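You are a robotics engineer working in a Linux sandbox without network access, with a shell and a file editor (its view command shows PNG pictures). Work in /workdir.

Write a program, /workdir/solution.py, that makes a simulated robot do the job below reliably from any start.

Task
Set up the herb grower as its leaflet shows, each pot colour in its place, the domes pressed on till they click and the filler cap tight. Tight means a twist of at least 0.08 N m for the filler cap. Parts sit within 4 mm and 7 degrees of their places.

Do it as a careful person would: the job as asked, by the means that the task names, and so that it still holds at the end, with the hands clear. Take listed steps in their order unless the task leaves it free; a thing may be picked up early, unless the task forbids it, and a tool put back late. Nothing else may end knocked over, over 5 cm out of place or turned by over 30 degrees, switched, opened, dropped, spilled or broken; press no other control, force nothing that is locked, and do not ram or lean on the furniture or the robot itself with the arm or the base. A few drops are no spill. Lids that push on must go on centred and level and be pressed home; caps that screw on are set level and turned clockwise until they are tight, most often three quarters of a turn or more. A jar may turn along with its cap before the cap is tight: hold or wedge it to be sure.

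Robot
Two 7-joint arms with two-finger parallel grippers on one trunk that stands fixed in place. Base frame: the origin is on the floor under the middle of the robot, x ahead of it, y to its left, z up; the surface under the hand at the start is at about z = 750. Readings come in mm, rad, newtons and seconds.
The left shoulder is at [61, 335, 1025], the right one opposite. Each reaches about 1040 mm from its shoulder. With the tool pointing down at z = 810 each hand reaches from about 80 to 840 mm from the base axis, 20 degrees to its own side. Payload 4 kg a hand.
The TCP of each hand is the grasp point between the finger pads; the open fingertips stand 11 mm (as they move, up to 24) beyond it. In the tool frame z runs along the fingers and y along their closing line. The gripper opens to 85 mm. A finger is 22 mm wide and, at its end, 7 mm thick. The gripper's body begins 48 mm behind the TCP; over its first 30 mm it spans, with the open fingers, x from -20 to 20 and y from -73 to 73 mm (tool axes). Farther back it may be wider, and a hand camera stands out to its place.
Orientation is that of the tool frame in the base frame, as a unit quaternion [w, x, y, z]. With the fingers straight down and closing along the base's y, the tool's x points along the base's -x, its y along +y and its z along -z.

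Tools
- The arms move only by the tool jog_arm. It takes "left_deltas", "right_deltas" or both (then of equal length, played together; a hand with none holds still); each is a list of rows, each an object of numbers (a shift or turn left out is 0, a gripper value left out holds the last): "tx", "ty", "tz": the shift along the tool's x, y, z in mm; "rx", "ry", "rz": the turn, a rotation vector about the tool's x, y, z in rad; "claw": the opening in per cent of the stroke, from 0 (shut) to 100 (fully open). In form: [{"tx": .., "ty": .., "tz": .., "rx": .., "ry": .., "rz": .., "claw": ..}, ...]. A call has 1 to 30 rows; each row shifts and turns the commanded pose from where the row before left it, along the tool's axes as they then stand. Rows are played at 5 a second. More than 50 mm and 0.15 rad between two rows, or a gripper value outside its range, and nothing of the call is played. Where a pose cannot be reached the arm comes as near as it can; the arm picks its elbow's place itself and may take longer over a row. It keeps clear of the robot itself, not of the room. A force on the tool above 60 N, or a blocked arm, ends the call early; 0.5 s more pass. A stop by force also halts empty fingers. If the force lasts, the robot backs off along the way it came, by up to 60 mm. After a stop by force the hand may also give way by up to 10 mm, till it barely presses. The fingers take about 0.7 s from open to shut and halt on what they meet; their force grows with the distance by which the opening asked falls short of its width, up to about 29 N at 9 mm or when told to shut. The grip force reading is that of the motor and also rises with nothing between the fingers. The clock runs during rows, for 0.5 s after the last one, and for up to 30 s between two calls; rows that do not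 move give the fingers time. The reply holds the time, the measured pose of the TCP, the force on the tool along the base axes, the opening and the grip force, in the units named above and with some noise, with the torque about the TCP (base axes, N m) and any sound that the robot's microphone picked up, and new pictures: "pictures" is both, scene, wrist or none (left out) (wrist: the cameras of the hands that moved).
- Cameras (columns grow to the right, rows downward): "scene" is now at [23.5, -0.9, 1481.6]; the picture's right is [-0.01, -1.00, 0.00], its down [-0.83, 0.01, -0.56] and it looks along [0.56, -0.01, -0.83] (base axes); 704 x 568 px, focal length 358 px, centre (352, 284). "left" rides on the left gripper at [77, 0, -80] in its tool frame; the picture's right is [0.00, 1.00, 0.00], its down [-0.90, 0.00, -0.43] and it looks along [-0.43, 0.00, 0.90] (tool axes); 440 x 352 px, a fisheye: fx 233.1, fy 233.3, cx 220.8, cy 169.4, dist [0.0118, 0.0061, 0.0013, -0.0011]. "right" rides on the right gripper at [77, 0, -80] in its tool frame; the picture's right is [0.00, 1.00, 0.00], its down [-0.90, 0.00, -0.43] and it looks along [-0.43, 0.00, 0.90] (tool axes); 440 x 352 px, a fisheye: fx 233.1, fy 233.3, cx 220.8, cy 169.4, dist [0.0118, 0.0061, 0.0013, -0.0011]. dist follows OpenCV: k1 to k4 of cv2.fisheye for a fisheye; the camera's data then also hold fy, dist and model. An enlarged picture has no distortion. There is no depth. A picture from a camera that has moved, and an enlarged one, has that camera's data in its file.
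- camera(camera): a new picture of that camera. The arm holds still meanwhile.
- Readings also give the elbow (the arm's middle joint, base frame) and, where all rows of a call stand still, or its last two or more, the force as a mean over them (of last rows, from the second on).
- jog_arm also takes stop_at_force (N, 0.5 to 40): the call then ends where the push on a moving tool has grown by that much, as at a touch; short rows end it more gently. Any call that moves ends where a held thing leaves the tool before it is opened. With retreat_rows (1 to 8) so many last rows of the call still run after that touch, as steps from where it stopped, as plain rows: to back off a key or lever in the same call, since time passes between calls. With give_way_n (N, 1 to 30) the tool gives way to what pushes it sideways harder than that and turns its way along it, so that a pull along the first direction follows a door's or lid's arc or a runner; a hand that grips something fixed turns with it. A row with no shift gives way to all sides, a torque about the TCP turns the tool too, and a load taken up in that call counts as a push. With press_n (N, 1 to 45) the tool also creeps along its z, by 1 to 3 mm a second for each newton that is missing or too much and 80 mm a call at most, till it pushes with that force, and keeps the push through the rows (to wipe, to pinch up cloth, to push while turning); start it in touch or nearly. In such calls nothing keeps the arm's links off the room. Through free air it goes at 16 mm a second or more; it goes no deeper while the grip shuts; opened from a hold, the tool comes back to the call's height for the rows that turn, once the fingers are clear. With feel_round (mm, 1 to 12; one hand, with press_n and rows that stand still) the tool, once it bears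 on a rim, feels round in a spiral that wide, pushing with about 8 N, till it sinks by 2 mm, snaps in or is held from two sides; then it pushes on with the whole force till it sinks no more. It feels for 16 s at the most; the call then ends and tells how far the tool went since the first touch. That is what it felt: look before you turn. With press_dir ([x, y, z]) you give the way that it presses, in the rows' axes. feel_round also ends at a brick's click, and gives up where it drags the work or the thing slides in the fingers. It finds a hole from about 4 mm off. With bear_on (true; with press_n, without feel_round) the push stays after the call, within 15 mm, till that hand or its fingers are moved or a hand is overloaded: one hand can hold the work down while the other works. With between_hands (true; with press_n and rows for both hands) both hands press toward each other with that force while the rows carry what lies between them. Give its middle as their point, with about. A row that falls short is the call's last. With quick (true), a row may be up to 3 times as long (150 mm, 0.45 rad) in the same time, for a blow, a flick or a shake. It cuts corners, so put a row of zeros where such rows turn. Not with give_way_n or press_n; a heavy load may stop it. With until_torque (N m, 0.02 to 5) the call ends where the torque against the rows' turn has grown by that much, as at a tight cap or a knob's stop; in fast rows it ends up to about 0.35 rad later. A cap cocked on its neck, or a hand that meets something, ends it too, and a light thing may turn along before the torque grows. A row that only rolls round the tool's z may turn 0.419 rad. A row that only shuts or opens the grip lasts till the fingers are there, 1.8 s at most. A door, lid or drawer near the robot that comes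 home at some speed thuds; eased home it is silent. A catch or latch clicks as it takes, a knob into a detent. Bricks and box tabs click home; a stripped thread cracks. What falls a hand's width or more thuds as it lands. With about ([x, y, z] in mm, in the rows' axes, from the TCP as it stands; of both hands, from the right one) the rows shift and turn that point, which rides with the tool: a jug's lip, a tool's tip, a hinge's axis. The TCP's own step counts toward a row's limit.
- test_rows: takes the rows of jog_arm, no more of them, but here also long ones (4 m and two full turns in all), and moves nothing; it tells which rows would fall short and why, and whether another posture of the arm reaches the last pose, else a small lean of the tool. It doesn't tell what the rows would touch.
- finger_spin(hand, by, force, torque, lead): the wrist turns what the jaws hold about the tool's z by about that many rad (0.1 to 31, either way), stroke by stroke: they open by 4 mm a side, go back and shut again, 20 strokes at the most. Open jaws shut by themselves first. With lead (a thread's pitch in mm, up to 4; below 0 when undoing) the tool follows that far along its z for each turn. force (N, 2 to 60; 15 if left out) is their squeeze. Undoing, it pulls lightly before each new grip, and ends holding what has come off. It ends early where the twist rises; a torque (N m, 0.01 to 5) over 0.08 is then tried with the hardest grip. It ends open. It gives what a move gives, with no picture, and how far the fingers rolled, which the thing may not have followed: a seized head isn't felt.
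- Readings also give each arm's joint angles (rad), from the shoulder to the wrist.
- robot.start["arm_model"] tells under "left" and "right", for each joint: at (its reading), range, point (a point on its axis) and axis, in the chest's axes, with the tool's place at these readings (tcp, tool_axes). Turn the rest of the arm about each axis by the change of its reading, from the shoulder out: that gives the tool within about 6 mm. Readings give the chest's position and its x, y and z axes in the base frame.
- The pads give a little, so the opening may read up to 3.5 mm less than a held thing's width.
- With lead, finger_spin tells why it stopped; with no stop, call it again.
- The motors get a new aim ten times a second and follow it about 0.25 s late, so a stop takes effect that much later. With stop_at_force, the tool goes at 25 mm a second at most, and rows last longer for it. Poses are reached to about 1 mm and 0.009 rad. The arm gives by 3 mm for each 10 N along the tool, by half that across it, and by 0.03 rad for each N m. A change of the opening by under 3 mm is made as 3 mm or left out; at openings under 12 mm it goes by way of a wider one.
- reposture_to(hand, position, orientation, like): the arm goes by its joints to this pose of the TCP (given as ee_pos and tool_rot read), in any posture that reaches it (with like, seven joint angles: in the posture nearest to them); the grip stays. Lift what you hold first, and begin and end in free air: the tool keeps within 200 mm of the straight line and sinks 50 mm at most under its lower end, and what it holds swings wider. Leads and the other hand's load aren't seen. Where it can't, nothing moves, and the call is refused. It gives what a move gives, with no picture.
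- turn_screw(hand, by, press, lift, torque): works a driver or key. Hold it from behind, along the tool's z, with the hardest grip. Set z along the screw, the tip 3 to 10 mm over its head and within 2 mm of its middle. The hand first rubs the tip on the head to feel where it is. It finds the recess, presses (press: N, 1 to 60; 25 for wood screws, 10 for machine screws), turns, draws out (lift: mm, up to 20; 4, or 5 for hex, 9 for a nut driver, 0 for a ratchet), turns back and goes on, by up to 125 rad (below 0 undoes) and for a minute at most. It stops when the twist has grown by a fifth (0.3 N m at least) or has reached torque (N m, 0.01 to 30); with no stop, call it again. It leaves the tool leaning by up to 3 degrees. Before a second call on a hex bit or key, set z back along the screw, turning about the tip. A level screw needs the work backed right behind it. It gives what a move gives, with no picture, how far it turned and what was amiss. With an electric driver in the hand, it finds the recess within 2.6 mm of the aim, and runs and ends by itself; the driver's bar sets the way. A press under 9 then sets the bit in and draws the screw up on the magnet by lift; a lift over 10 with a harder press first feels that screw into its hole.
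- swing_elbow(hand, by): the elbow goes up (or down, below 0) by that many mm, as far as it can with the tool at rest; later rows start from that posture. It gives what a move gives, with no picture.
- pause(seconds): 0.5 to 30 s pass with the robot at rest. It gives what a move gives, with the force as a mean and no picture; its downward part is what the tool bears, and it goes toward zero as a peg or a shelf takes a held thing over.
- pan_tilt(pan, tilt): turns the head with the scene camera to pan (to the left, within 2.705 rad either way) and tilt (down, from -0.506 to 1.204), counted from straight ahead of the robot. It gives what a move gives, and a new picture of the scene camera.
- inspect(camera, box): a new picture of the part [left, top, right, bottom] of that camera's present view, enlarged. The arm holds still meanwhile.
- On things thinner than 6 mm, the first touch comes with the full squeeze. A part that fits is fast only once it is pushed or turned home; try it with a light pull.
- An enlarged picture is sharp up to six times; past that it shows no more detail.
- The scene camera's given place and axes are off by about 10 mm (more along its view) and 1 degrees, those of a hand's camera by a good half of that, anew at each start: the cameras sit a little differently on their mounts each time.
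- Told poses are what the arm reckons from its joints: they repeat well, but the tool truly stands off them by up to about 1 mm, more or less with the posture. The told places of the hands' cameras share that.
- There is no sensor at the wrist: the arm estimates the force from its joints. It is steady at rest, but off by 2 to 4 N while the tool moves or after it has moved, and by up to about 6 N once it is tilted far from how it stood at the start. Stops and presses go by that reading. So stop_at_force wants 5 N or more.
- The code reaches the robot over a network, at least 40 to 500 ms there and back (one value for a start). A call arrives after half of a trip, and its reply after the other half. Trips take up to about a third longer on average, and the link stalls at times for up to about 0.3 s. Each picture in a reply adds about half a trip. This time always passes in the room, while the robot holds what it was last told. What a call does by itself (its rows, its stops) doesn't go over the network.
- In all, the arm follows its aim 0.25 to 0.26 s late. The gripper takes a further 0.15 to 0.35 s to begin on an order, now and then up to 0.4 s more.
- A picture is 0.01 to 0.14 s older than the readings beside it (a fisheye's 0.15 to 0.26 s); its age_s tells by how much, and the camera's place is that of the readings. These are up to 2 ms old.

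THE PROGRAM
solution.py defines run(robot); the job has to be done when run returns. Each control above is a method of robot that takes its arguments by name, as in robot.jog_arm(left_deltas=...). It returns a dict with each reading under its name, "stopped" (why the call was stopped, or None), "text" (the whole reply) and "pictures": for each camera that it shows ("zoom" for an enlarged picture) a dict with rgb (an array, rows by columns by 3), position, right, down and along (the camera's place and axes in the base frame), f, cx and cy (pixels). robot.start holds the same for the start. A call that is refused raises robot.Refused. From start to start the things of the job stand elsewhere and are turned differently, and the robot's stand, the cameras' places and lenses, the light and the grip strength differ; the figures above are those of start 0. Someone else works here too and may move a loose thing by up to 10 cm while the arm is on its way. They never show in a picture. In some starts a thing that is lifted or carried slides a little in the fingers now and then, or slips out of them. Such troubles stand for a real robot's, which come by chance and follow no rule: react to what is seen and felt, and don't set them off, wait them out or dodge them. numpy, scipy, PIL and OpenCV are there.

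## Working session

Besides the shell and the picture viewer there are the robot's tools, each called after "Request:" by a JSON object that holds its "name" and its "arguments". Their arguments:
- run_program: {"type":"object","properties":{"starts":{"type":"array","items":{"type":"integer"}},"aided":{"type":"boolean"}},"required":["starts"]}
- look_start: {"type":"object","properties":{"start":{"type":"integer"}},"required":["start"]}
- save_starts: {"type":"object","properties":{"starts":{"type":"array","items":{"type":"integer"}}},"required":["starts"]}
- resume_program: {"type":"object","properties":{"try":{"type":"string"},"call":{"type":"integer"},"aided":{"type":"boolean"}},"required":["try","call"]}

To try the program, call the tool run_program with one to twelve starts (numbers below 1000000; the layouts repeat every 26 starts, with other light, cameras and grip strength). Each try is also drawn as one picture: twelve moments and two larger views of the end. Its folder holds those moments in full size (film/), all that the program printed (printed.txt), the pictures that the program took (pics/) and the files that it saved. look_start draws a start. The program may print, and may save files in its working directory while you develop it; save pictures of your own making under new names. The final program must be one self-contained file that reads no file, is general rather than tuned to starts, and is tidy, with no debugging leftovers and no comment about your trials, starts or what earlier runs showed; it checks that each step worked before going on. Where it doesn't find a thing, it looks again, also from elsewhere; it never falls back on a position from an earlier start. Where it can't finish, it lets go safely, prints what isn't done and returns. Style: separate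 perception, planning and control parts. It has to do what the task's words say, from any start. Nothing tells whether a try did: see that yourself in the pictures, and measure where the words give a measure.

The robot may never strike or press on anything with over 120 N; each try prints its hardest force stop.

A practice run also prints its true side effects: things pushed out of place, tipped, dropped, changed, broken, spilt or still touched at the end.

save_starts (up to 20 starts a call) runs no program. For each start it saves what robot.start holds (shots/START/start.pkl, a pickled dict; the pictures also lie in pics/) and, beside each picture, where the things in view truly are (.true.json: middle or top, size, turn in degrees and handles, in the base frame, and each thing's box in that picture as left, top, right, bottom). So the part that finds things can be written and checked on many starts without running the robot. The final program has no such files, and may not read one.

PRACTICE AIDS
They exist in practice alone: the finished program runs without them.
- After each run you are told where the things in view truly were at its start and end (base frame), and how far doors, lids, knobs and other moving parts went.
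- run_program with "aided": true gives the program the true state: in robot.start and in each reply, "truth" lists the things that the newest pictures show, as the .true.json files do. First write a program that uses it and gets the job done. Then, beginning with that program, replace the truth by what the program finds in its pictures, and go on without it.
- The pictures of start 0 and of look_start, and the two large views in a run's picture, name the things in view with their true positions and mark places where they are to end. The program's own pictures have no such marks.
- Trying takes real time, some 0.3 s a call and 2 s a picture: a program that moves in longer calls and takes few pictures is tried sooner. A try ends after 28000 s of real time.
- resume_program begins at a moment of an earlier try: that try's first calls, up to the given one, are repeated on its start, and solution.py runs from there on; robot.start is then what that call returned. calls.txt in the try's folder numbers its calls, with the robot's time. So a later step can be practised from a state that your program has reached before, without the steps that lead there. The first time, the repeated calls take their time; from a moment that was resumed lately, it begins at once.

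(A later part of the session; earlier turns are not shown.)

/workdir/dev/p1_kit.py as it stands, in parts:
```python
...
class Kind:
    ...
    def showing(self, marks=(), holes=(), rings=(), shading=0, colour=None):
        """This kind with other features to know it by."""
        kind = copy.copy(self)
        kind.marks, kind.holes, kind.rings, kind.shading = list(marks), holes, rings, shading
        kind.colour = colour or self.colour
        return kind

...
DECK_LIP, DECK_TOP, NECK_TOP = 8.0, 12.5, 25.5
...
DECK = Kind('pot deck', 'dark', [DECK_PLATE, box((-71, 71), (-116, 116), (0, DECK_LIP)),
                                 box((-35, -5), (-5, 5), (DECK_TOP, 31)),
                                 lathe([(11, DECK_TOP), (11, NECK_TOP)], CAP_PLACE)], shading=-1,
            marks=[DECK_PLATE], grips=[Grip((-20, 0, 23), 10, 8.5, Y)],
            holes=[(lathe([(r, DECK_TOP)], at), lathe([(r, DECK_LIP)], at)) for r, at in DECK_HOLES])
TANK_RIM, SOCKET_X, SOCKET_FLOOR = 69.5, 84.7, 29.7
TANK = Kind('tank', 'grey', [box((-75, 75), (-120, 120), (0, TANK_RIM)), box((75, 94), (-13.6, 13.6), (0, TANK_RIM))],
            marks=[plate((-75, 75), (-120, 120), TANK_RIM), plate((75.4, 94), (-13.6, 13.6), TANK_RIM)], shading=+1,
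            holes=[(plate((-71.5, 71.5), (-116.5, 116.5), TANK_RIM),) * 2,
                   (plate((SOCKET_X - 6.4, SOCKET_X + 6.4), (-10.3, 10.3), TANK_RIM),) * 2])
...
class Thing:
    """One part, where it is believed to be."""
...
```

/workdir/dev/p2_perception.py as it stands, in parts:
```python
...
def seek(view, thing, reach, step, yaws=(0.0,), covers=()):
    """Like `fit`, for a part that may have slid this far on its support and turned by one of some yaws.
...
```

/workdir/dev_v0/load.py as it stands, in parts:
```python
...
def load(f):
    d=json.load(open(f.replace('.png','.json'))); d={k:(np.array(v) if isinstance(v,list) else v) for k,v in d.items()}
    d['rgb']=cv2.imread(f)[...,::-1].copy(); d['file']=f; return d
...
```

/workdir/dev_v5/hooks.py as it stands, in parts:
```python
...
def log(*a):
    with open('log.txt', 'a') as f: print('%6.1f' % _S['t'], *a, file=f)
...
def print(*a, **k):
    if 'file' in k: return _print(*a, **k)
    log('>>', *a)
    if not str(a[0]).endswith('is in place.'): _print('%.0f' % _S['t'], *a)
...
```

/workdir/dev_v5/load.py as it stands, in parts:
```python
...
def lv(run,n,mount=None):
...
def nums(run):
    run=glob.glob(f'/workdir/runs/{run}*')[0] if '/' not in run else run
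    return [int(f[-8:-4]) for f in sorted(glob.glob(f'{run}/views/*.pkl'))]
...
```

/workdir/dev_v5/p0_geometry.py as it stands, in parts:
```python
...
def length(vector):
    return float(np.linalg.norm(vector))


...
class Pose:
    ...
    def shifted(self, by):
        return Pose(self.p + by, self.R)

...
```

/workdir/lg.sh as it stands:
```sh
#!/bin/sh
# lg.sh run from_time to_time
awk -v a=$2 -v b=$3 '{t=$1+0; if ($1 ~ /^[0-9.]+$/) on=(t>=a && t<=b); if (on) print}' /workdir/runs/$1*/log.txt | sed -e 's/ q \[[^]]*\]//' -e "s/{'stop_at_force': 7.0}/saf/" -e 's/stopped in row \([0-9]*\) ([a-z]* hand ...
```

View /workdir/tmp/a.png

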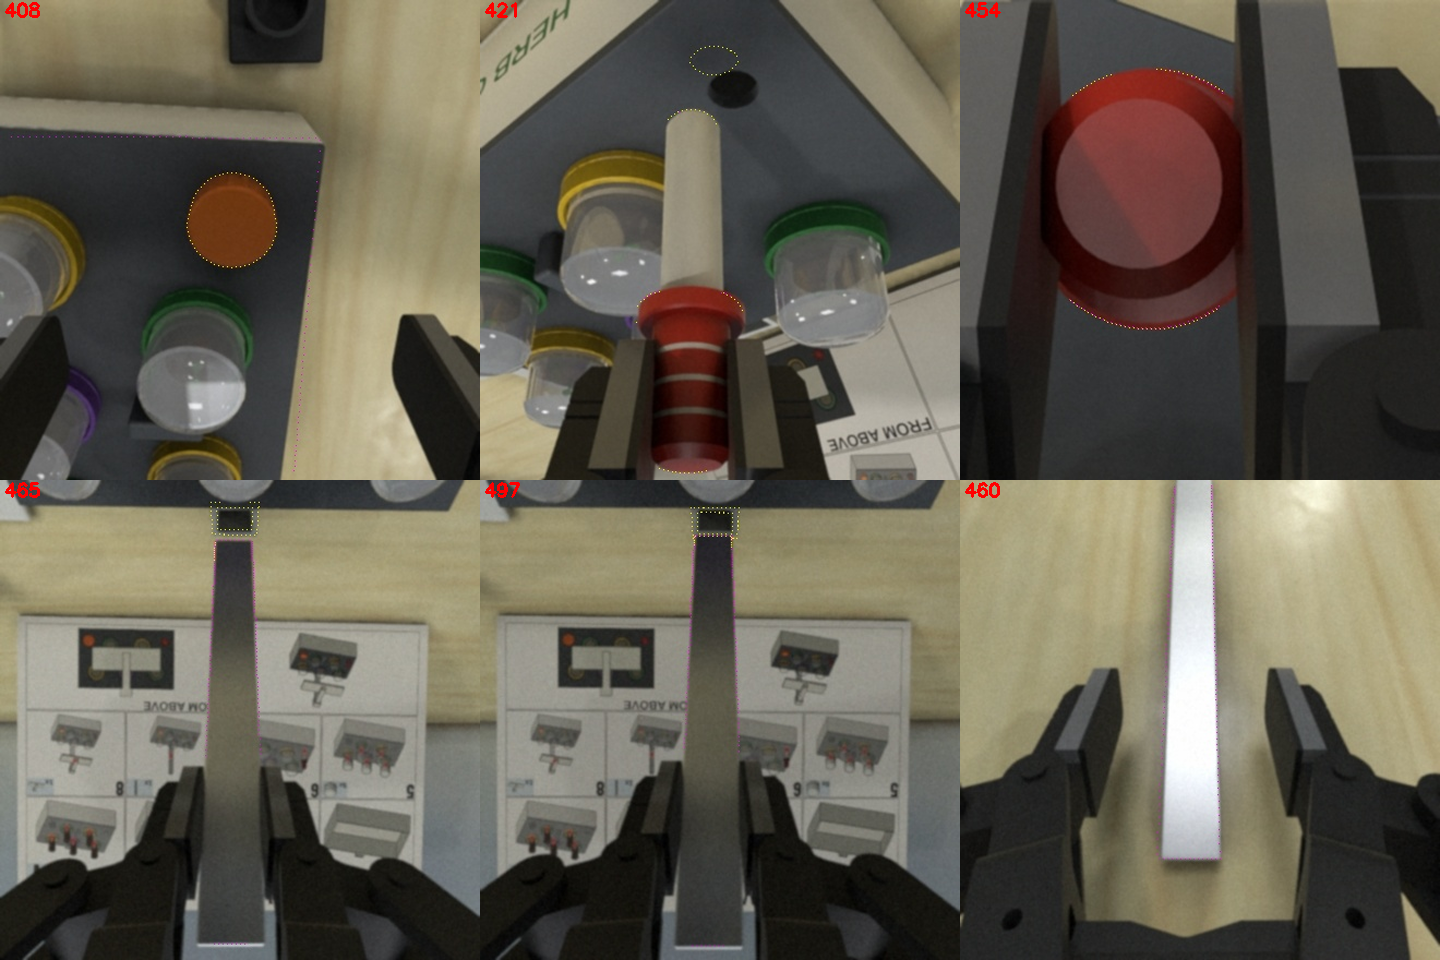

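```bash
cd /workdir; cat > t32.py <<'E'
exec(open('dev/load.py').read())
rng=np.random.default_rng(1)
hole=TANK.holes[1:]
variants=dict(old=(TANK.showing(TANK.marks[1:],hole),2),olddeck=(TANK.showing(TANK.marks[1:],hole),1),hole=(TANK.showing((),hole),1),holeS=(TANK.showing((),hole,shading=+1),1),bothS=(TANK.showing(TANK.marks[1:],hole,shading=+1),1))
print(list(variants))
for run in sorted(glob.glob('/workdir/runs/01[4579]_*')):
    for n in nums(run)[-14:]:
        d=pickle.load(open(f'{run}/views/{n:04d}.pkl','rb'))
        if not d['load'] or d['load'][0][0]!='lamp pole': continue
        v=lv(run,n); s=''
        for k,(kind,c) in variants.items():
            covers=[v.load]+v.built[c:]; t=v.built[0]
            pose,q=seek(v,Thing(kind,t.pose),4,.5,(0.,),covers)
            w=[]
            for a in (0,1.6,3.1,4.7):
                p2,q2=seek(v,Thing(kind,t.pose.shifted(np.array([np.cos(a),np.sin(a),0])*12)),4,.5,(0.,),covers); w.append(q2 if length(p2.p-pose.p)>2 else 0)
            s+=' | %.2f %s w%.2f'%(q,(pose.p-t.pose.p)[:2].round(1),max(w))
        print(run[-11:],n,s)
E
python3 t32.py; for r in runs/019_*; do echo -n "${r: -2}: "; grep -E "fit [0-9]+ lamp( pole)? q" $r/log.txt | sed -e 's/.*fit [0-9]* lamp pole q /p/' -e 's/.*fit [0-9]* lamp q /L/' | awk '{printf "%s ", $1}'; echo; done
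```

```text
['old', 'olddeck', 'hole', 'holeS', 'bothS']
/014_start2 472  | 0.83 [ 0.3 -0.5] w0.77 | 1.00 [ 0.3 -0.5] w0.77 | 1.00 [ 0.2 -0.5] w0.67 | 0.96 [ 0.2 -0.4] w0.46 | 0.65 [-0.7 -0.3] w0.60
/014_start2 473  | 0.85 [-0.1 -0.8] w0.72 | 1.00 [-0.1 -0.8] w0.72 | 0.71 [ 2.7 -0.8] w0.46 | 0.80 [-0.3 -0.7] w0.35 | 0.50 [-0.2 -0.6] w0.63
/014_start2 477  | 0.88 [ 0.2 -0.6] w0.76 | 1.00 [ 0.2 -0.6] w0.84 | 0.50 [ 0.5 -1. ] w0.41 | 0.39 [ 0.3 -1. ] w0.50 | 0.69 [ 0.5 -0.9] w0.40
/015_start1 518  | 0.93 [1.4 1.2] w0.55 | 0.97 [1.4 1.2] w0.64 | 1.00 [1.3 1.1] w0.60 | 1.00 [1.3 1.1] w0.44 | 0.85 [1.2 1.1] w0.57
/015_start3 447  | 0.97 [-3.  -0.8] w0.70 | 1.00 [-3.  -0.7] w0.70 | 0.70 [-3.2 -0.8] w0.50 | 0.70 [-3.2 -0.6] w0.40 | 0.94 [-3.  -0.7] w0.55
/015_start9 460  | 0.89 [0.  1.2] w0.49 | 0.97 [-0.1  1.2] w0.49 | 0.80 [-0.1  1.1] w0.45 | 0.80 [-0.1  1.2] w0.40 | 0.53 [-0.1  1.2] w0.32
017_start47 523  | 0.82 [-0.7  1.2] w0.69 | 0.83 [-0.6  1.2] w0.69 | 0.50 [-0.9  0.9] w0.58 | 0.40 [0.  1.2] w0.45 | 0.91 [-0.  1.] w0.57
019_start26 461  | 0.80 [-0.1 -1.8] w0.65 | 0.83 [-3.2 -1.7] w0.70 | 1.00 [ 0.  -1.8] w0.62 | 1.00 [-0.2 -1.8] w0.62 | 0.85 [ 0.  -1.8] w0.43
019_start27 472  | 0.90 [-0.5 -1.6] w0.73 | 1.00 [-0.9 -1.5] w0.73 | 0.80 [-0.9 -1.6] w0.60 | 0.80 [-0.9 -1.5] w0.40 | 0.96 [-0.9 -1.4] w0.55
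019_start28 465  | 0.50 [-1.7 -0.4] w0.59 | 0.92 [-0.6 -0.4] w0.59 | 0.72 [ 2.3 -0.3] w0.52 | 0.75 [-0.8 -0.5] w0.35 | 0.38 [-0.7 -0.5] w0.35
019_start28 497  | 0.73 [ 1.4 -0. ] w0.48 | 0.95 [ 0.3 -0. ] w0.52 | 0.84 [0.3 0.3] w0.45 | 0.88 [0.3 0. ] w0.35 | 0.62 [0.3 0.2] w0.31
019_start30 475  | 0.79 [-1.9 -0.2] w0.67 | 0.83 [-1.9 -0.4] w0.67 | 0.70 [-1.6 -0.2] w0.45 | 0.70 [-1.7 -0.5] w0.25 | 0.40 [-1.9 -0.2] w0.27
019_start31 488  | 0.93 [-0.9 -0.7] w0.74 | 0.97 [-1.  -0.7] w0.74 | 0.65 [-0.9 -0.4] w0.45 | 0.65 [-1.  -0.6] w0.35 | 0.38 [-1.2 -0.5] w0.41
019_start35 525  | 0.69 [ 0.7 -0. ] w0.66 | 0.86 [ 0.6 -0. ] w0.69 | 0.88 [ 0.6 -0.4] w0.54 | 0.92 [ 0.6 -0.1] w0.50 | 0.71 [0.6 0.1] w0.47
019_start37 481  | 0.75 [ 1.3 -0. ] w0.49 | 0.95 [1.3 0.1] w0.64 | 0.96 [1.3 0.1] w0.62 | 0.96 [1.3 0.1] w0.46 | 0.90 [1.3 0.2] w0.58
019_start41 567  | 0.51 [-0.5 -0.7] w0.57 | 0.95 [ 0.5 -0.8] w0.57 | 0.84 [ 0.5 -0.8] w0.58 | 0.84 [ 0.5 -0.8] w0.50 | 0.82 [ 0.5 -0.9] w0.45
019_start42 474  | 0.83 [0.9 0.5] w0.62 | 0.93 [0.9 0.5] w0.62 | 0.50 [4.5 0.7] w0.45 | 0.60 [-0.8  0.6] w0.30 | 0.73 [0.8 0.6] w0.35
019_start44 594  | 0.93 [ 0.7 -0.8] w0.69 | 0.81 [-2.5 -0.8] w0.69 | 1.00 [ 0.4 -0.8] w0.75 | 1.00 [ 0.5 -0.9] w0.54 | 0.89 [ 0.5 -0.8] w0.44
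019_start44 604  | 0.74 [1.6 0.3] w0.79 | 0.95 [-0.8  0.3] w0.79 | 0.50 [2.2 0.7] w0.60 | 0.45 [2.  0.4] w0.45 | 0.75 [-0.9  0.3] w0.54
019_start44 614  | 0.74 [ 1.3 -0.4] w0.62 | 0.93 [ 1.3 -0.4] w0.62 | 0.80 [0.3 0.3] w0.40 | 0.80 [ 0.3 -0.2] w0.35 | 0.77 [ 1.  -0.4] w0.39
019_start50 488  | 1.00 [-1.7  0.7] w0.71 | 1.00 [-1.7  0.7] w0.66 | 0.75 [-1.4  0.8] w0.57 | 0.75 [-1.5  0.8] w0.30 | 0.97 [-1.7  0.8] w0.69
26: p0.58 p0.69 p0.71 p0.86 p0.80 p0.65 L0.07 L0.83 L0.81 L0.89 L0.81 
27: p0.65 p0.55 p0.93 p0.89 p0.68 p0.65 L0.74 L0.98 L0.93 L0.93 
28: p0.63 p0.55 p0.88 p0.93 p0.53 p0.54 p0.73 p0.80 p0.69 p0.75 L0.90 L0.82 L0.91 L0.64 
29: 
30: p0.66 p0.54 p0.92 p0.94 p0.71 p0.74 L0.75 L0.93 L0.93 L0.79 
31: p0.62 p0.56 p0.91 p0.91 p0.73 p0.74 L0.72 L0.83 L0.80 L0.86 L0.67 L0.73 L0.87 
35: p0.56 p0.66 p0.82 p0.90 p0.76 p0.77 L0.79 L0.69 L0.92 L0.94 L0.74 
37: p0.64 p0.42 p0.78 p0.86 p0.75 p0.71 L0.74 L0.76 L0.78 L0.73 
41: p0.50 p0.54 p0.94 p0.97 p0.60 p0.60 p0.60 L0.81 L0.83 L0.89 L0.89 
42: p0.67 p0.74 p0.90 p0.90 p0.71 p0.70 L0.95 L0.64 L0.80 L0.64 L0.81 L0.86 
44: p0.63 p0.36 p0.52 p0.62 p0.92 p0.92 p0.92 p0.92 p0.90 p0.74 p0.76 L0.83 L0.76 L0.77 L0.93 L0.93 L0.86 L0.82 L0.90 
50: p0.66 p0.60 p0.93 p0.88 p0.62 p0.56 L0.97 L0.93 L0.91 L0.87 
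```

```bash
cd /workdir; python3 - <<'E'
s=open('t32.py').read()
a=s.index('variants='); b=s.index('\n',a)
s=s[:a]+"""plate_=DECK.seated.marks[0]+Z*(TANK_RIM-DECK_LIP)
variants=dict(olddeck=(TANK.showing(TANK.marks[1:],hole),1),dark=(TANK.showing([plate_,hole[0][0]],shading=-1),2),any=(TANK.showing([plate_,TANK.marks[1]],hole),2),deck=(TANK.showing([plate_],shading=-1),2))"""+s[b:]
s=s.replace("print(run[-11:],n,s)","T=[t for t in (v.truth or []) if t['name']=='pot deck']\n        print(run[-11:],n,s,T and (np.array(T[0]['centre'])-v.built[1].middle)[:2].round(1))")
open('t32.py','w').write(s)
E
python3 t32.py; ./lg.sh 019_start44 1040 1140 200 | grep -vE "^ +[a-z]"
```

```text
['olddeck', 'dark', 'any', 'deck']
/014_start2 472  | 1.00 [ 0.3 -0.5] w0.77 | 0.78 [0.2 0.1] w0.31 | 0.77 [ 0.4 -0.5] w0.57 | 0.60 [-0.1  0.1] w0.37 [-0.3 -0.1]
/014_start2 473  | 1.00 [-0.1 -0.8] w0.72 | 0.85 [ 0.  -0.4] w0.42 | 0.76 [-0.  -0.6] w0.51 | 0.68 [ 0.  -0.3] w0.51 [-0.3 -0.1]
/014_start2 477  | 1.00 [ 0.2 -0.6] w0.84 | 0.83 [0.2 2.6] w0.75 | 0.88 [ 0.2 -0.6] w0.53 | 0.25 [ 0.2 -0. ] w0.25 [-0.3 -0.1]
/015_start1 518  | 0.97 [1.4 1.2] w0.64 | 0.97 [1.2 1.2] w0.58 | 0.96 [1.2 1.1] w0.70 | 1.00 [1.1 1.6] w0.90 [-0.3  0.3]
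/015_start3 447  | 1.00 [-3.  -0.7] w0.70 | 0.94 [-3.1 -0.2] w0.66 | 0.96 [-3.1 -0.7] w0.66 | 1.00 [-3.  -0.2] w0.83 [-1.8  0.7]
/015_start9 460  | 0.97 [-0.1  1.2] w0.49 | 0.80 [-0.   1.2] w0.52 | 0.78 [0.  1.3] w0.45 | 0.66 [-0.2 -0.1] w0.92 [0.9 1.4]
017_start47 523  | 0.83 [-0.6  1.2] w0.69 | 0.99 [1.6 0.4] w0.60 | 0.66 [-0.7  1.4] w0.61 | 0.98 [1.6 0.3] w0.90 [ 0.1 -1.2]
019_start26 461  | 0.83 [-3.2 -1.7] w0.70 | 1.00 [-0.3 -1.3] w0.65 | 0.90 [-0.3 -1.7] w0.54 | 1.00 [-0.3 -1. ] w0.88 [-0.3  1. ]
019_start27 472  | 1.00 [-0.9 -1.5] w0.73 | 0.84 [-1.  -0.8] w0.58 | 0.82 [-1. -1.] w0.61 | 1.00 [-1.  -0.8] w0.91 [ 0.3 -0.1]
019_start28 465  | 0.92 [-0.6 -0.4] w0.59 | 0.92 [-0.6  0.3] w0.62 | 0.78 [-0.6 -0.3] w0.56 | 1.00 [-0.7  0.2] w0.87 [-0.3  0.3]
019_start28 497  | 0.95 [ 0.3 -0. ] w0.52 | 0.81 [-0.5  0.7] w0.61 | 0.75 [-0.4  0.1] w0.46 | 1.00 [-0.4  0.6] w0.88 [-0.1  0.6]
019_start30 475  | 0.83 [-1.9 -0.4] w0.67 | 0.92 [-1.9  0.4] w0.53 | 0.87 [-1.9  0.3] w0.66 | 1.00 [-1.9  0.4] w0.83 [-1.7  0.7]
019_start31 488  | 0.97 [-1.  -0.7] w0.74 | 0.93 [-1.   0.1] w0.57 | 0.86 [-1. -0.] w0.56 | 1.00 [-1.1  0. ] w0.74 [-0.   0.5]
019_start35 525  | 0.86 [ 0.6 -0. ] w0.69 | 0.92 [0.3 0.1] w0.64 | 0.76 [0.4 0.1] w0.51 | 1.00 [0.3 0.3] w0.88 [0.2 0.4]
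019_start37 481  | 0.95 [1.3 0.1] w0.64 | 0.94 [1.1 1.4] w0.61 | 0.80 [1.1 0.1] w0.55 | 1.00 [1.  0.2] w0.87 [0.1 0.4]
019_start41 567  | 0.95 [ 0.5 -0.8] w0.57 | 0.92 [ 0.3 -0.6] w0.67 | 0.84 [ 0.2 -0.7] w0.57 | 1.00 [ 0.2 -0.2] w0.85 [-0.1 -0.4]
019_start42 474  | 0.93 [0.9 0.5] w0.62 | 0.90 [0.4 0.6] w0.53 | 0.97 [0.4 0.5] w0.58 | 0.98 [0.3 0.6] w0.84 [0.5 0.2]
019_start44 594  | 0.81 [-2.5 -0.8] w0.69 | 0.94 [ 0.4 -1.1] w0.61 | 0.94 [ 0.4 -0.9] w0.60 | 0.96 [ 0.4 -1. ] w0.78 [-1.4  0.2]
019_start44 604  | 0.95 [-0.8  0.3] w0.79 | 0.86 [-0.9 -0.2] w0.55 | 0.91 [-0.9  0.1] w0.57 | 1.00 [-0.9 -0.1] w0.86 [-2.   0.9]
019_start44 614  | 0.93 [ 1.3 -0.4] w0.62 | 0.84 [-0.8 -0.5] w0.52 | 0.89 [-0.8 -0.4] w0.61 | 1.00 [-0.9 -0.6] w0.90 [-2.1  0.6]
019_start50 488  | 1.00 [-1.7  0.7] w0.66 | 1.00 [-1.2  1. ] w0.52 | 0.94 [-1.3  1. ] w0.59 | 1.00 [-1.2  1. ] w0.76 [-0.4  0.9]
1043.6 #593 l 27 [ 632.4 9. 1005. ] yaw -179 tilt -35 F [-0.8, -1.4, 1.8] g 20.1 
1043.6 fit 594 lamp pole q 0.62 moved [-0. 0.4 -0.4] [ 0.2 0. -0. ] true-err [ 0.5 -0.3 -0.1] tilt 179 yaw 91.0
1043.6 fit 594 lamp pole q 0.92 moved [ 0.2 0.6 -0.4] [ 0.3 0.1 -0. ] true-err [ 3.3 -0.1 -1.3] tilt 179 yaw 91.0
1043.6 fit 594 tank q 0.94 moved [-0.5 0.2 -0. ] [-0. 0. 0.] 
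1043.6 fit 594 tank q 0.94 moved [ 0.1 0. -0.2] [-0. 0. 0.] 
1045.3 #595 l 3 [631.6 8.7 990.4] yaw -180 tilt -34 F [0.3, 0.4, 1.8] g 20.1 
1047.2 #596 l 6 {'stop_at_force': 7} [631.5 8.8 981.8] yaw -179 tilt -34 F [-1.2, 0.0, 6.7] g 20.1 
1048.4 #597 l 11 {'stop_at_force': 7} [631.7 8.7 981.6] yaw -180 tilt -35 F [2.0, -1.0, 3.7] g 20.1 TOUCH3 
1049.9 #598 l 18 {'stop_at_force': 7} [631.4 8.5 981.6] yaw -180 tilt -35 F [-0.3, 0.4, 3.4] g 20.1 TOUCH4 
1051.6 #599 l 5 {'press_n': 12} [631.5 8.5 981.6] yaw -180 tilt -34 F [-0.6, 1.4, 11.6] g 20.1 
1068.4 #600 l 5 {'press_n': 12, 'feel_round': 3} [632.1 6.6 980.7] yaw 180 tilt -35 F [1.0, 2.0, 10.0] g 20.1 {'went': [0.4, -1.8, -1.1]} 
1069.7 #601 l 3 [631.2 6.3 980.6] yaw -179 tilt -35 F [1.0, 0.7, 7.8] g 20.1 
1071.3 #603 l 4 [ 630.6 8. 1004. ] yaw -179 tilt -34 F [-0.5, -0.4, 2.2] g 20.1 
1071.3 fit 604 lamp pole q 0.92 moved [-0. 0.2 -0.4] [ 0.1 0. -0. ] true-err [ 3.2 -0.6 -3.1] tilt 179 yaw 91.0
1071.3 fit 604 lamp pole q 0.92 moved [-0. 0.2 -0.3] [ 0.1 0.1 -0. ] true-err [ 3.2 -0.6 -3. ] tilt 179 yaw 91.0
1071.3 fit 604 tank q 0.91 moved [-0.8 -0.2 -0. ] [ 0. 0. -0.] 
1071.3 fit 604 tank q 0.88 moved [-0.1 0. -0.1] [-0. 0. 0.] 
1073.0 #605 l 3 [632. 9.3 990. ] yaw -179 tilt -34 F [0.6, -0.5, 1.6] g 20.1 
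1074.9 #606 l 6 {'stop_at_force': 7} [631. 8.7 980.7] yaw -179 tilt -34 F [-0.6, -0.6, 5.7] g 20.1 
1076.3 #607 l 11 {'stop_at_force': 7} [632.6 9. 980.8] yaw -179 tilt -34 F [0.1, -1.8, 2.4] g 20.1 TOUCH4 
1077.8 #608 l 18 {'stop_at_force': 7} [631.6 8.9 980.7] yaw -179 tilt -35 F [-0.2, -1.2, 3.3] g 20.1 TOUCH4 
1079.4 #609 l 5 {'press_n': 12} [631.6 8.9 980.6] yaw -179 tilt -35 F [0.4, -0.7, 11.7] g 20.1 
1096.3 #610 l 5 {'press_n': 12, 'feel_round': 3} [631.3 6.4 979.5] yaw 180 tilt -35 F [0.3, 0.8, 10.5] g 20.1 {'went': [0.0, -2.2, -1.0]} 
1097.5 #611 l 3 [630.8 6.4 979.6] yaw -179 tilt -35 F [1.9, 1.4, 8.0] g 20.1 
1099.2 #613 l 4 [ 631.4 8.3 1004.7] yaw -180 tilt -33 F [0.4, -1.3, 0.6] g 20.1 
1099.2 fit 614 lamp pole q 0.92 moved [ 0.1 -0.4 0.3] [-0.3 -0.1 0. ] true-err [ 3.7 -0.5 -3.2] tilt 179 yaw 90.0
1099.2 fit 614 lamp pole q 0.90 moved [-0.3 -0.4 -0.1] [-0.3 0.1 0. ] true-err [ 4.3 -0.5 -4.9] tilt 179 yaw 90.0
1099.2 fit 614 tank q 0.75 moved [-0.1 -0.3 -0. ] [ 0. 0. -0.] 
1099.2 fit 614 tank q 0.75 moved [ 0. -0. -0.2] [-0. 0. -0.] 
1100.9 #615 l 3 [632.7 8.3 989.3] yaw -180 tilt -34 F [0.3, -1.1, 1.5] g 20.1 
1102.8 #616 l 6 {'stop_at_force': 7} [633.3 9.1 978.2] yaw -179 tilt -34 F [-0.2, -1.4, 3.1] g 20.1 
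1105.6 #617 l 11 {'stop_at_force': 7} [633.2 8.8 940. ] yaw -180 tilt -34 F [-0.2, 0.0, 6.0] g 20.1 
1107.2 #618 l 5 {'press_n': 12} [633.4 8.7 939.9] yaw -180 tilt -34 F [-1.1, -0.1, 11.2] g 20.1 
1108.5 #619 l 3 [633.3 8.8 939.9] yaw -179 tilt -35 F [0.5, -1.0, 8.4] g 20.1 
1110.0 #620 l 1 [633.2 8.8 939.9] yaw -179 tilt -34 F [0.9, -1.9, 2.2] g 30.9 
1111.2 #621 l 3 [632.9 8.7 979.9] yaw -179 tilt -34 F [-0.1, -1.0, 2.4] g 30.9 
1115.9 #623 l 19 [ 653.9 108.7 1067.1] yaw -90 tilt 55 F [0.1, -0.3, 2.6] g 85.3 
1115.9 fit 624 pot deck q 0.95 moved [-1.4 0.6 -0. ] [ 0. -0. 0.2] true-err [ 2.1 -0.3 -0. ] tilt 0 yaw -90.0
1115.9 fit 624 lamp pole q 0.74 moved [ 0.3 -0.6 -0.7] [-0.1 0. 0.1] true-err [ 2.1 -0.5 -1. ] tilt 180 yaw 91.0
1115.9 fit 624 lamp pole q 0.76 moved [ 0.2 -0.1 -0. ] [ 0. 0.1 -0. ] true-err [ 2. 0.1 -0.3] tilt 180 yaw 91.0
1115.9 >> The lamp pole is in place.
1115.9 == state 624 before lamp 20
1115.9 plan lamp [ 708.5 -270.3 765.9] 0.3s cost 3.3 side -1 pick [ 754.5 -270.7 783. ] yaw -0 tilt 20 gap 54 drop 0.0 -> seat [647.5 10. 972.6] yaw 0 tilt 20
1120.7 #626 l 16 [ 420. 520.7 1080.5] yaw 0 tilt 10 F [-0.5, 0.3, 0.5] g 85.3 
1123.7 #628 r 11 [ 690.9 -269.3 948.6] yaw -0 tilt 20 F [0.1, 0.4, 0.3] g 85.3 
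1123.7 notice [629] 0.2s lamp [ 708.4 -269.9 765.9] 0.93
1123.7 plan lamp [ 708.4 -269.9 765.9] 0.2s cost 3.3 side -1 pick [ 754.3 -270.2 783. ] yaw -0 tilt 20 gap 54 drop 0.0 -> seat [647.5 10. 972.6] yaw 0 tilt 20
1126.4 #631 r 6 [ 753.7 -270. 821.8] yaw -0 tilt 20 F [0.9, 0.2, 0.8] g 54.4 
1126.4 fit 632 lamp q 0.83 moved [ 0.2 -0.1 0. ] [0. 0. 0.1] true-err [ 0.6 -1. -0.1] tilt 0 yaw -91.0
1129.3 #633 r 10 {'stop_at_force': 7} [ 755.1 -270.4 783.7] yaw -0 tilt 20 F [-0.2, 1.9, 2.3] g 54.4 
1130.8 #634 r 1 [ 755.1 -269.9 783.7] yaw -0 tilt 20 F [-0.4, 1.3, 1.7] g 28.6 
1136.6 #636 r 25 [ 648.1 9.9 1026.1] yaw 0 tilt 20 F [1.8, -1.5, 0.4] g 28.6 
1136.6 fit 637 lamp q 0.76 moved [ 0.2 -0.1 -0. ] [ 0. -0. 0.] true-err [ 0.5 -0.3 -0.5] tilt 0 yaw -90.0
1136.6 fit 637 lamp q 0.77 moved [ 0.2 -0.1 -0.5] [ 0. -0.2 0. ] true-err [ 0.5 -0.3 -1. ] tilt 0 yaw -90.0
1138.3 #638 r 3 [ 648.3 9.7 1007.7] yaw 1 tilt 20 F [1.9, 2.3, 0.2] g 28.6 
```

```bash
cd /workdir; cat > fr.sh <<'E'
#!/bin/sh
for r in runs/$1*; do awk -v R=${r##*_} '/== state/{k=$6" "$7" "$8} /feel_round/{ i=index($0,"went"); print R, $1, k, substr($0,i,90)}' $r/log.txt; done
E
chmod +x fr.sh; ./fr.sh 019; echo; ./fr.sh 018 | grep -vE "dome 1[56]|cap|float|pole"; ./lg.sh 019_start41 560 600 200 | grep -vE "^ +[a-z]"
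```

```text
start26 426.6 dome 12  went since the first touch': [-3.4, -0.6, -7.3], 'heard': 'snap'} stopped in row 5 (right 
start26 457.5 dome 13  went since the first touch': [0.3, 0.8, -7.3], 'heard': 'snap'} stopped in row 5 (right ha
start26 490.6 dome 14  went since the first touch': [-3.2, -2.5, -7.3], 'heard': 'snap'} stopped in row 5 (right 
start27 442.7 dome 12  went since the first touch': [-2.5, 0.3, -7.6], 'heard': 'snap'} stopped in row 5 (left ha
start28 559.7 dome 12  went since the first touch': [1.4, -0.4, -7.8], 'heard': 'snap'} stopped in row 5 (right h
start28 638.7 dome 14  went since the first touch': [1.6, 0.6, -7.5], 'heard': 'snap'} stopped in row 5 (right ha
start30 557.4 dome 12  went since the first touch': [-1.7, -0.8, -8.0], 'heard': 'snap'} stopped in row 5 (right 
start30 691.1 dome 15  went since the first touch': [-3.2, -2.7, -7.1], 'heard': 'snap'} stopped in row 5 (right 
start30 735.3 dome 16  went since the first touch': [-2.4, -1.1, -8.7], 'heard': 'snap'} stopped in row 5 (right 
start31 668.0 dome 16  went since the first touch': [-2.3, -0.6, -7.4], 'heard': 'snap'} stopped in row 5 (right 
start31 993.7 lamp 20  went since the first touch': [-0.3, -2.0, 0.1]} 
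start35 602.7 dome 12  went since the first touch': [-2.3, 1.5, -6.4], 'heard': 'snap'} stopped in row 5 (right h
start37 517.1 dome 13  went since the first touch': [-1.1, 1.4, -7.0], 'heard': 'snap'} stopped in row 5 (right h
start37 550.8 dome 14  went since the first touch': [-0.8, -0.4, -7.5], 'heard': 'snap'} stopped in row 5 (right 
start37 587.0 dome 15  went since the first touch': [-1.0, 0.1, -6.7], 'heard': 'snap'} stopped in row 5 (right h
start37 686.2 dome 16  went since the first touch': [0.7, 0.5, -8.2], 'heard': 'snap'} stopped in row 5 (right ha
start41 591.1 dome 13  went since the first touch': [-5.3, 1.8, -2.7]} 
start41 618.2 dome 13  went since the first touch': [-3.3, -1.3, 0.3]} 
start41 645.1 dome 13  went since the first touch': [-8.9, -0.2, -2.3]} 
start41 742.1 dome 13  went since the first touch': [2.4, 0.5, -4.8]} stopped in row 5 (left hand): it sank and b
start41 868.0 dome 16  went since the first touch': [-0.5, -4.5, -5.9], 'heard': 'snap'} stopped in row 5 (right 
start42 594.5 dome 13  went since the first touch': [0.7, -1.2, -7.6], 'heard': 'snap'} stopped in row 5 (left ha
start42 640.4 dome 14  went since the first touch': [-2.0, 1.3, -7.4], 'heard': 'snap'} stopped in row 5 (right h
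start42 995.8 lamp 20  went since the first touch': [-0.2, -2.1, 0.0]} 
start44 536.3 dome 14  went since the first touch': [1.9, -0.2, -6.9], 'heard': 'snap'} stopped in row 5 (right h
start44 1068.4 lamp pole 19 went since the first touch': [0.4, -1.8, -1.1]} 
start44 1096.3 lamp pole 19 went since the first touch': [0.0, -2.2, -1.0]} 
start44 1161.5 lamp 20  went since the first touch': [0.1, -2.1, 0.0]} 
start44 1186.8 lamp 20  went since the first touch': [-0.2, -2.6, 0.1]} 
start50 533.3 dome 13  went since the first touch': [0.1, -4.4, -5.9]} 
start50 594.8 dome 14  went since the first touch': [-1.0, 0.8, -5.9]} stopped in row 5 (right hand): it sank and
start50 655.7 dome 15  went since the first touch': [-0.1, 1.6, -5.6]} stopped in row 5 (right hand): it sank and
start50 818.9 dome 16  went since the first touch': [-0.3, 0.6, -7.5], 'heard': 'snap'} stopped in row 5 (right h

start32 491.8 dome 12  went since the first touch': [0.6, 2.7, -8.2], 'heard': 'snap'} stopped in row 5 (left han
start32 565.9 dome 14  went since the first touch': [-0.2, -2.6, -7.3], 'heard': 'snap'} stopped in row 5 (right 
start33 583.8 dome 13  went since the first touch': [1.4, 2.2, -7.4], 'heard': 'snap'} stopped in row 5 (right ha
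start33 627.2 dome 14  went since the first touch': [-1.8, 2.5, -7.5], 'heard': 'snap'} stopped in row 5 (right h
start34 566.6 dome 13  went since the first touch': [0.2, 1.0, -7.7], 'heard': 'snap'} stopped in row 5 (right ha
start34 650.6 dome 14  went since the first touch': [1.0, -1.8, -7.4], 'heard': 'snap'} stopped in row 5 (right h
start38 505.9 dome 13  went since the first touch': [-1.3, -1.3, -7.3], 'heard': 'snap'} stopped in row 5 (right 
start38 542.3 dome 14  went since the first touch': [-1.4, 0.9, -6.7], 'heard': 'snap'} stopped in row 5 (right h
start39 521.5 dome 12  went since the first touch': [0.5, 3.0, -7.8], 'heard': 'snap'} stopped in row 5 (left han
start43 587.5 dome 14  went since the first touch': [1.5, -1.5, -7.8], 'heard': 'snap'} stopped in row 5 (right h
start45 435.2 dome 12  went since the first touch': [-3.1, 0.8, -7.5], 'heard': 'snap'} stopped in row 5 (left ha
start45 535.7 dome 14  went since the first touch': [0.8, 1.0, -7.4], 'heard': 'snap'} stopped in row 5 (right ha
start48 502.1 dome 14  went since the first touch': [-2.5, 1.0, -7.9], 'heard': 'snap'} stopped in row 5 (right h
start51 424.6 dome 12  went since the first touch': [1.5, -2.4, -7.3], 'heard': 'snap'} stopped in row 5 (right h
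start51 456.4 dome 13  went since the first touch': [0.2, -1.3, -7.5], 'heard': 'snap'} stopped in row 5 (right h
 560.4 #340 l 1 [702.2 -11.5 784.9] yaw -90 tilt 40 F [0.9, -1.3, 2.1] g 34.3 
 565.7 #342 l 22 [584.4 60.7 895.4] yaw -180 tilt -50 F [-1.2, -0.9, -1.4] g 34.3 
 565.7 fit 343 dome q 0.85 moved [ 0. -0.1 -0. ] [0.3 0. 0. ] 
 565.7 fit 343 dome q 0.84 moved [-0.5 -0. -0.2] [ 0.2 -0.1 0. ] 
 565.7 fit 343 purple pot q 0.62 moved [ 0.2 -0.4 0. ] [-0. 0. 0.] true-err [ 2.1 -1.2 0.1] tilt 0 yaw 82.0
 565.7 fit 343 purple pot q 0.71 moved [-0.9 0.1 0.6] [0. 0. 0.] true-err [ 1.2 -1.2 0.7] tilt 0 yaw 82.0
 567.5 #344 l 3 [585.4 59.6 877.3] yaw -180 tilt -50 F [-0.9, -0.3, -1.4] g 36.7 
 569.4 #345 l 6 {'stop_at_force': 7} [585. 59.7 866.2] yaw -179 tilt -50 F [-0.6, -0.9, -2.3] g 36.7 
 571.1 #346 l 5 {'stop_at_force': 7} [585. 59.4 861.8] yaw -180 tilt -50 F [-1.1, -1.0, -1.0] g 36.7 TOUCH4 
 572.5 #347 l 6 {'stop_at_force': 7} [585. 59.7 862. ] yaw -179 tilt -50 F [-1.2, -0.7, -1.7] g 36.7 TOUCH4 
 574.2 #348 l 5 {'press_n': 12} [585.8 59.1 861.8] yaw -179 tilt -50 F [-5.3, 0.6, 12.4] g 36.7 
 591.1 #349 l 5 {'press_n': 28, 'feel_round': 3} [580.7 60.6 858.8] yaw 179 tilt -50 F [3.6, -4.2, 3.8] g 36.7 {'went': [-5.3, 1.8, -2.7]} 
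 592.7 #351 l 4 [582.5 61.9 889.5] yaw 180 tilt -49 F [-0.5, -0.4, -2.8] g 36.7 
 592.7 fit 352 dome q 0.82 moved [-0. 0.1 0.1] [ 0.3 0. -0. ] 
 592.7 fit 352 dome q 0.94 moved [-0.7 -0.2 0.2] [ 0. -0.7 -0. ] 
 592.7 fit 352 purple pot q 0.61 moved [ 0.2 0.1 -0. ] [ 0. 0. -0.] true-err [ 2.3 -0.1 0.1] tilt 0 yaw 79.0
 592.7 fit 352 purple pot q 0.75 moved [-0.9 -0.2 0.7] [0. 0. 0.] true-err [ 1.4 -0.3 0.8] tilt 0 yaw 79.0
 594.5 #353 l 3 [583.4 60.2 878. ] yaw -179 tilt -49 F [-0.5, -0.8, -2.1] g 36.7 
 596.5 #354 l 7 {'stop_at_force': 7} [583.5 61.5 866.2] yaw -180 tilt -49 F [-0.4, -0.1, -1.8] g 36.7 
 598.1 #355 l 5 {'stop_at_force': 7} [583.6 61.2 862.1] yaw -179 tilt -49 F [-0.4, -1.0, -1.0] g 36.7 TOUCH5 
 599.7 #356 l 6 {'stop_at_force': 7} [583.3 60.6 861.6] yaw -180 tilt -49 F [0.3, -1.3, -2.8] g 36.7 TOUCH5 
```

```bash
cd /workdir; ls; wc -l dev/p*.py solution.py; cat mk.sh; cat res.sh
```

```text
alltruth.py
col.py
dev
dev_v0
dev_v1
dev_v2
dev_v3
dev_v4
dev_v5
fr.sh
lg.sh
meas.py
meas2.py
mk.sh
mont.py
ovm.py
pics
res.sh
runs
shots
solution.py
start0
t1.py
t10.py
t11.py
t12.py
t13.py
t14.py
t15.py
t16.py
t17.py
t18.py
t19.py
t2.py
t20.py
t21.py
t22.py
t23.py
t24.py
t25.py
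t26.py
t27.py
t28.py
t29.py
t3.py
t30.py
t31.py
t32.py
t4.py
t5.py
t6.py
t7.py
t8.py
t9.py
tmp
   120 dev/p0_geometry.py
   265 dev/p1_kit.py
   753 dev/p2_perception.py
   328 dev/p3_planning.py
   184 dev/p4_control.py
   446 dev/p5_job.py
  2233 solution.py
  4329 total
#!/bin/sh
# usage: mk.sh [final | extra.py]
cd /workdir
if [ "$1" = final ]; then cat dev/p[0-9]_*.py > solution.py; else cat dev/p[0-9]_*.py dev/hooks.py $1 > solution.py; fi
python3 -c "import ast;ast.parse(open('solution.py').read())" && wc -l solution.py
#!/bin/sh
# res.sh run n [extra.py]: build solution.py that resumes from the saved state n of that run
cd /workdir; ./mk.sh $3; python3 -c "
import base64,glob
print('_STATE=%r'%base64.b64encode(open(glob.glob('runs/$1*/states/%04d.z'%$2)[0],'rb').read()))" >> solution.py
```

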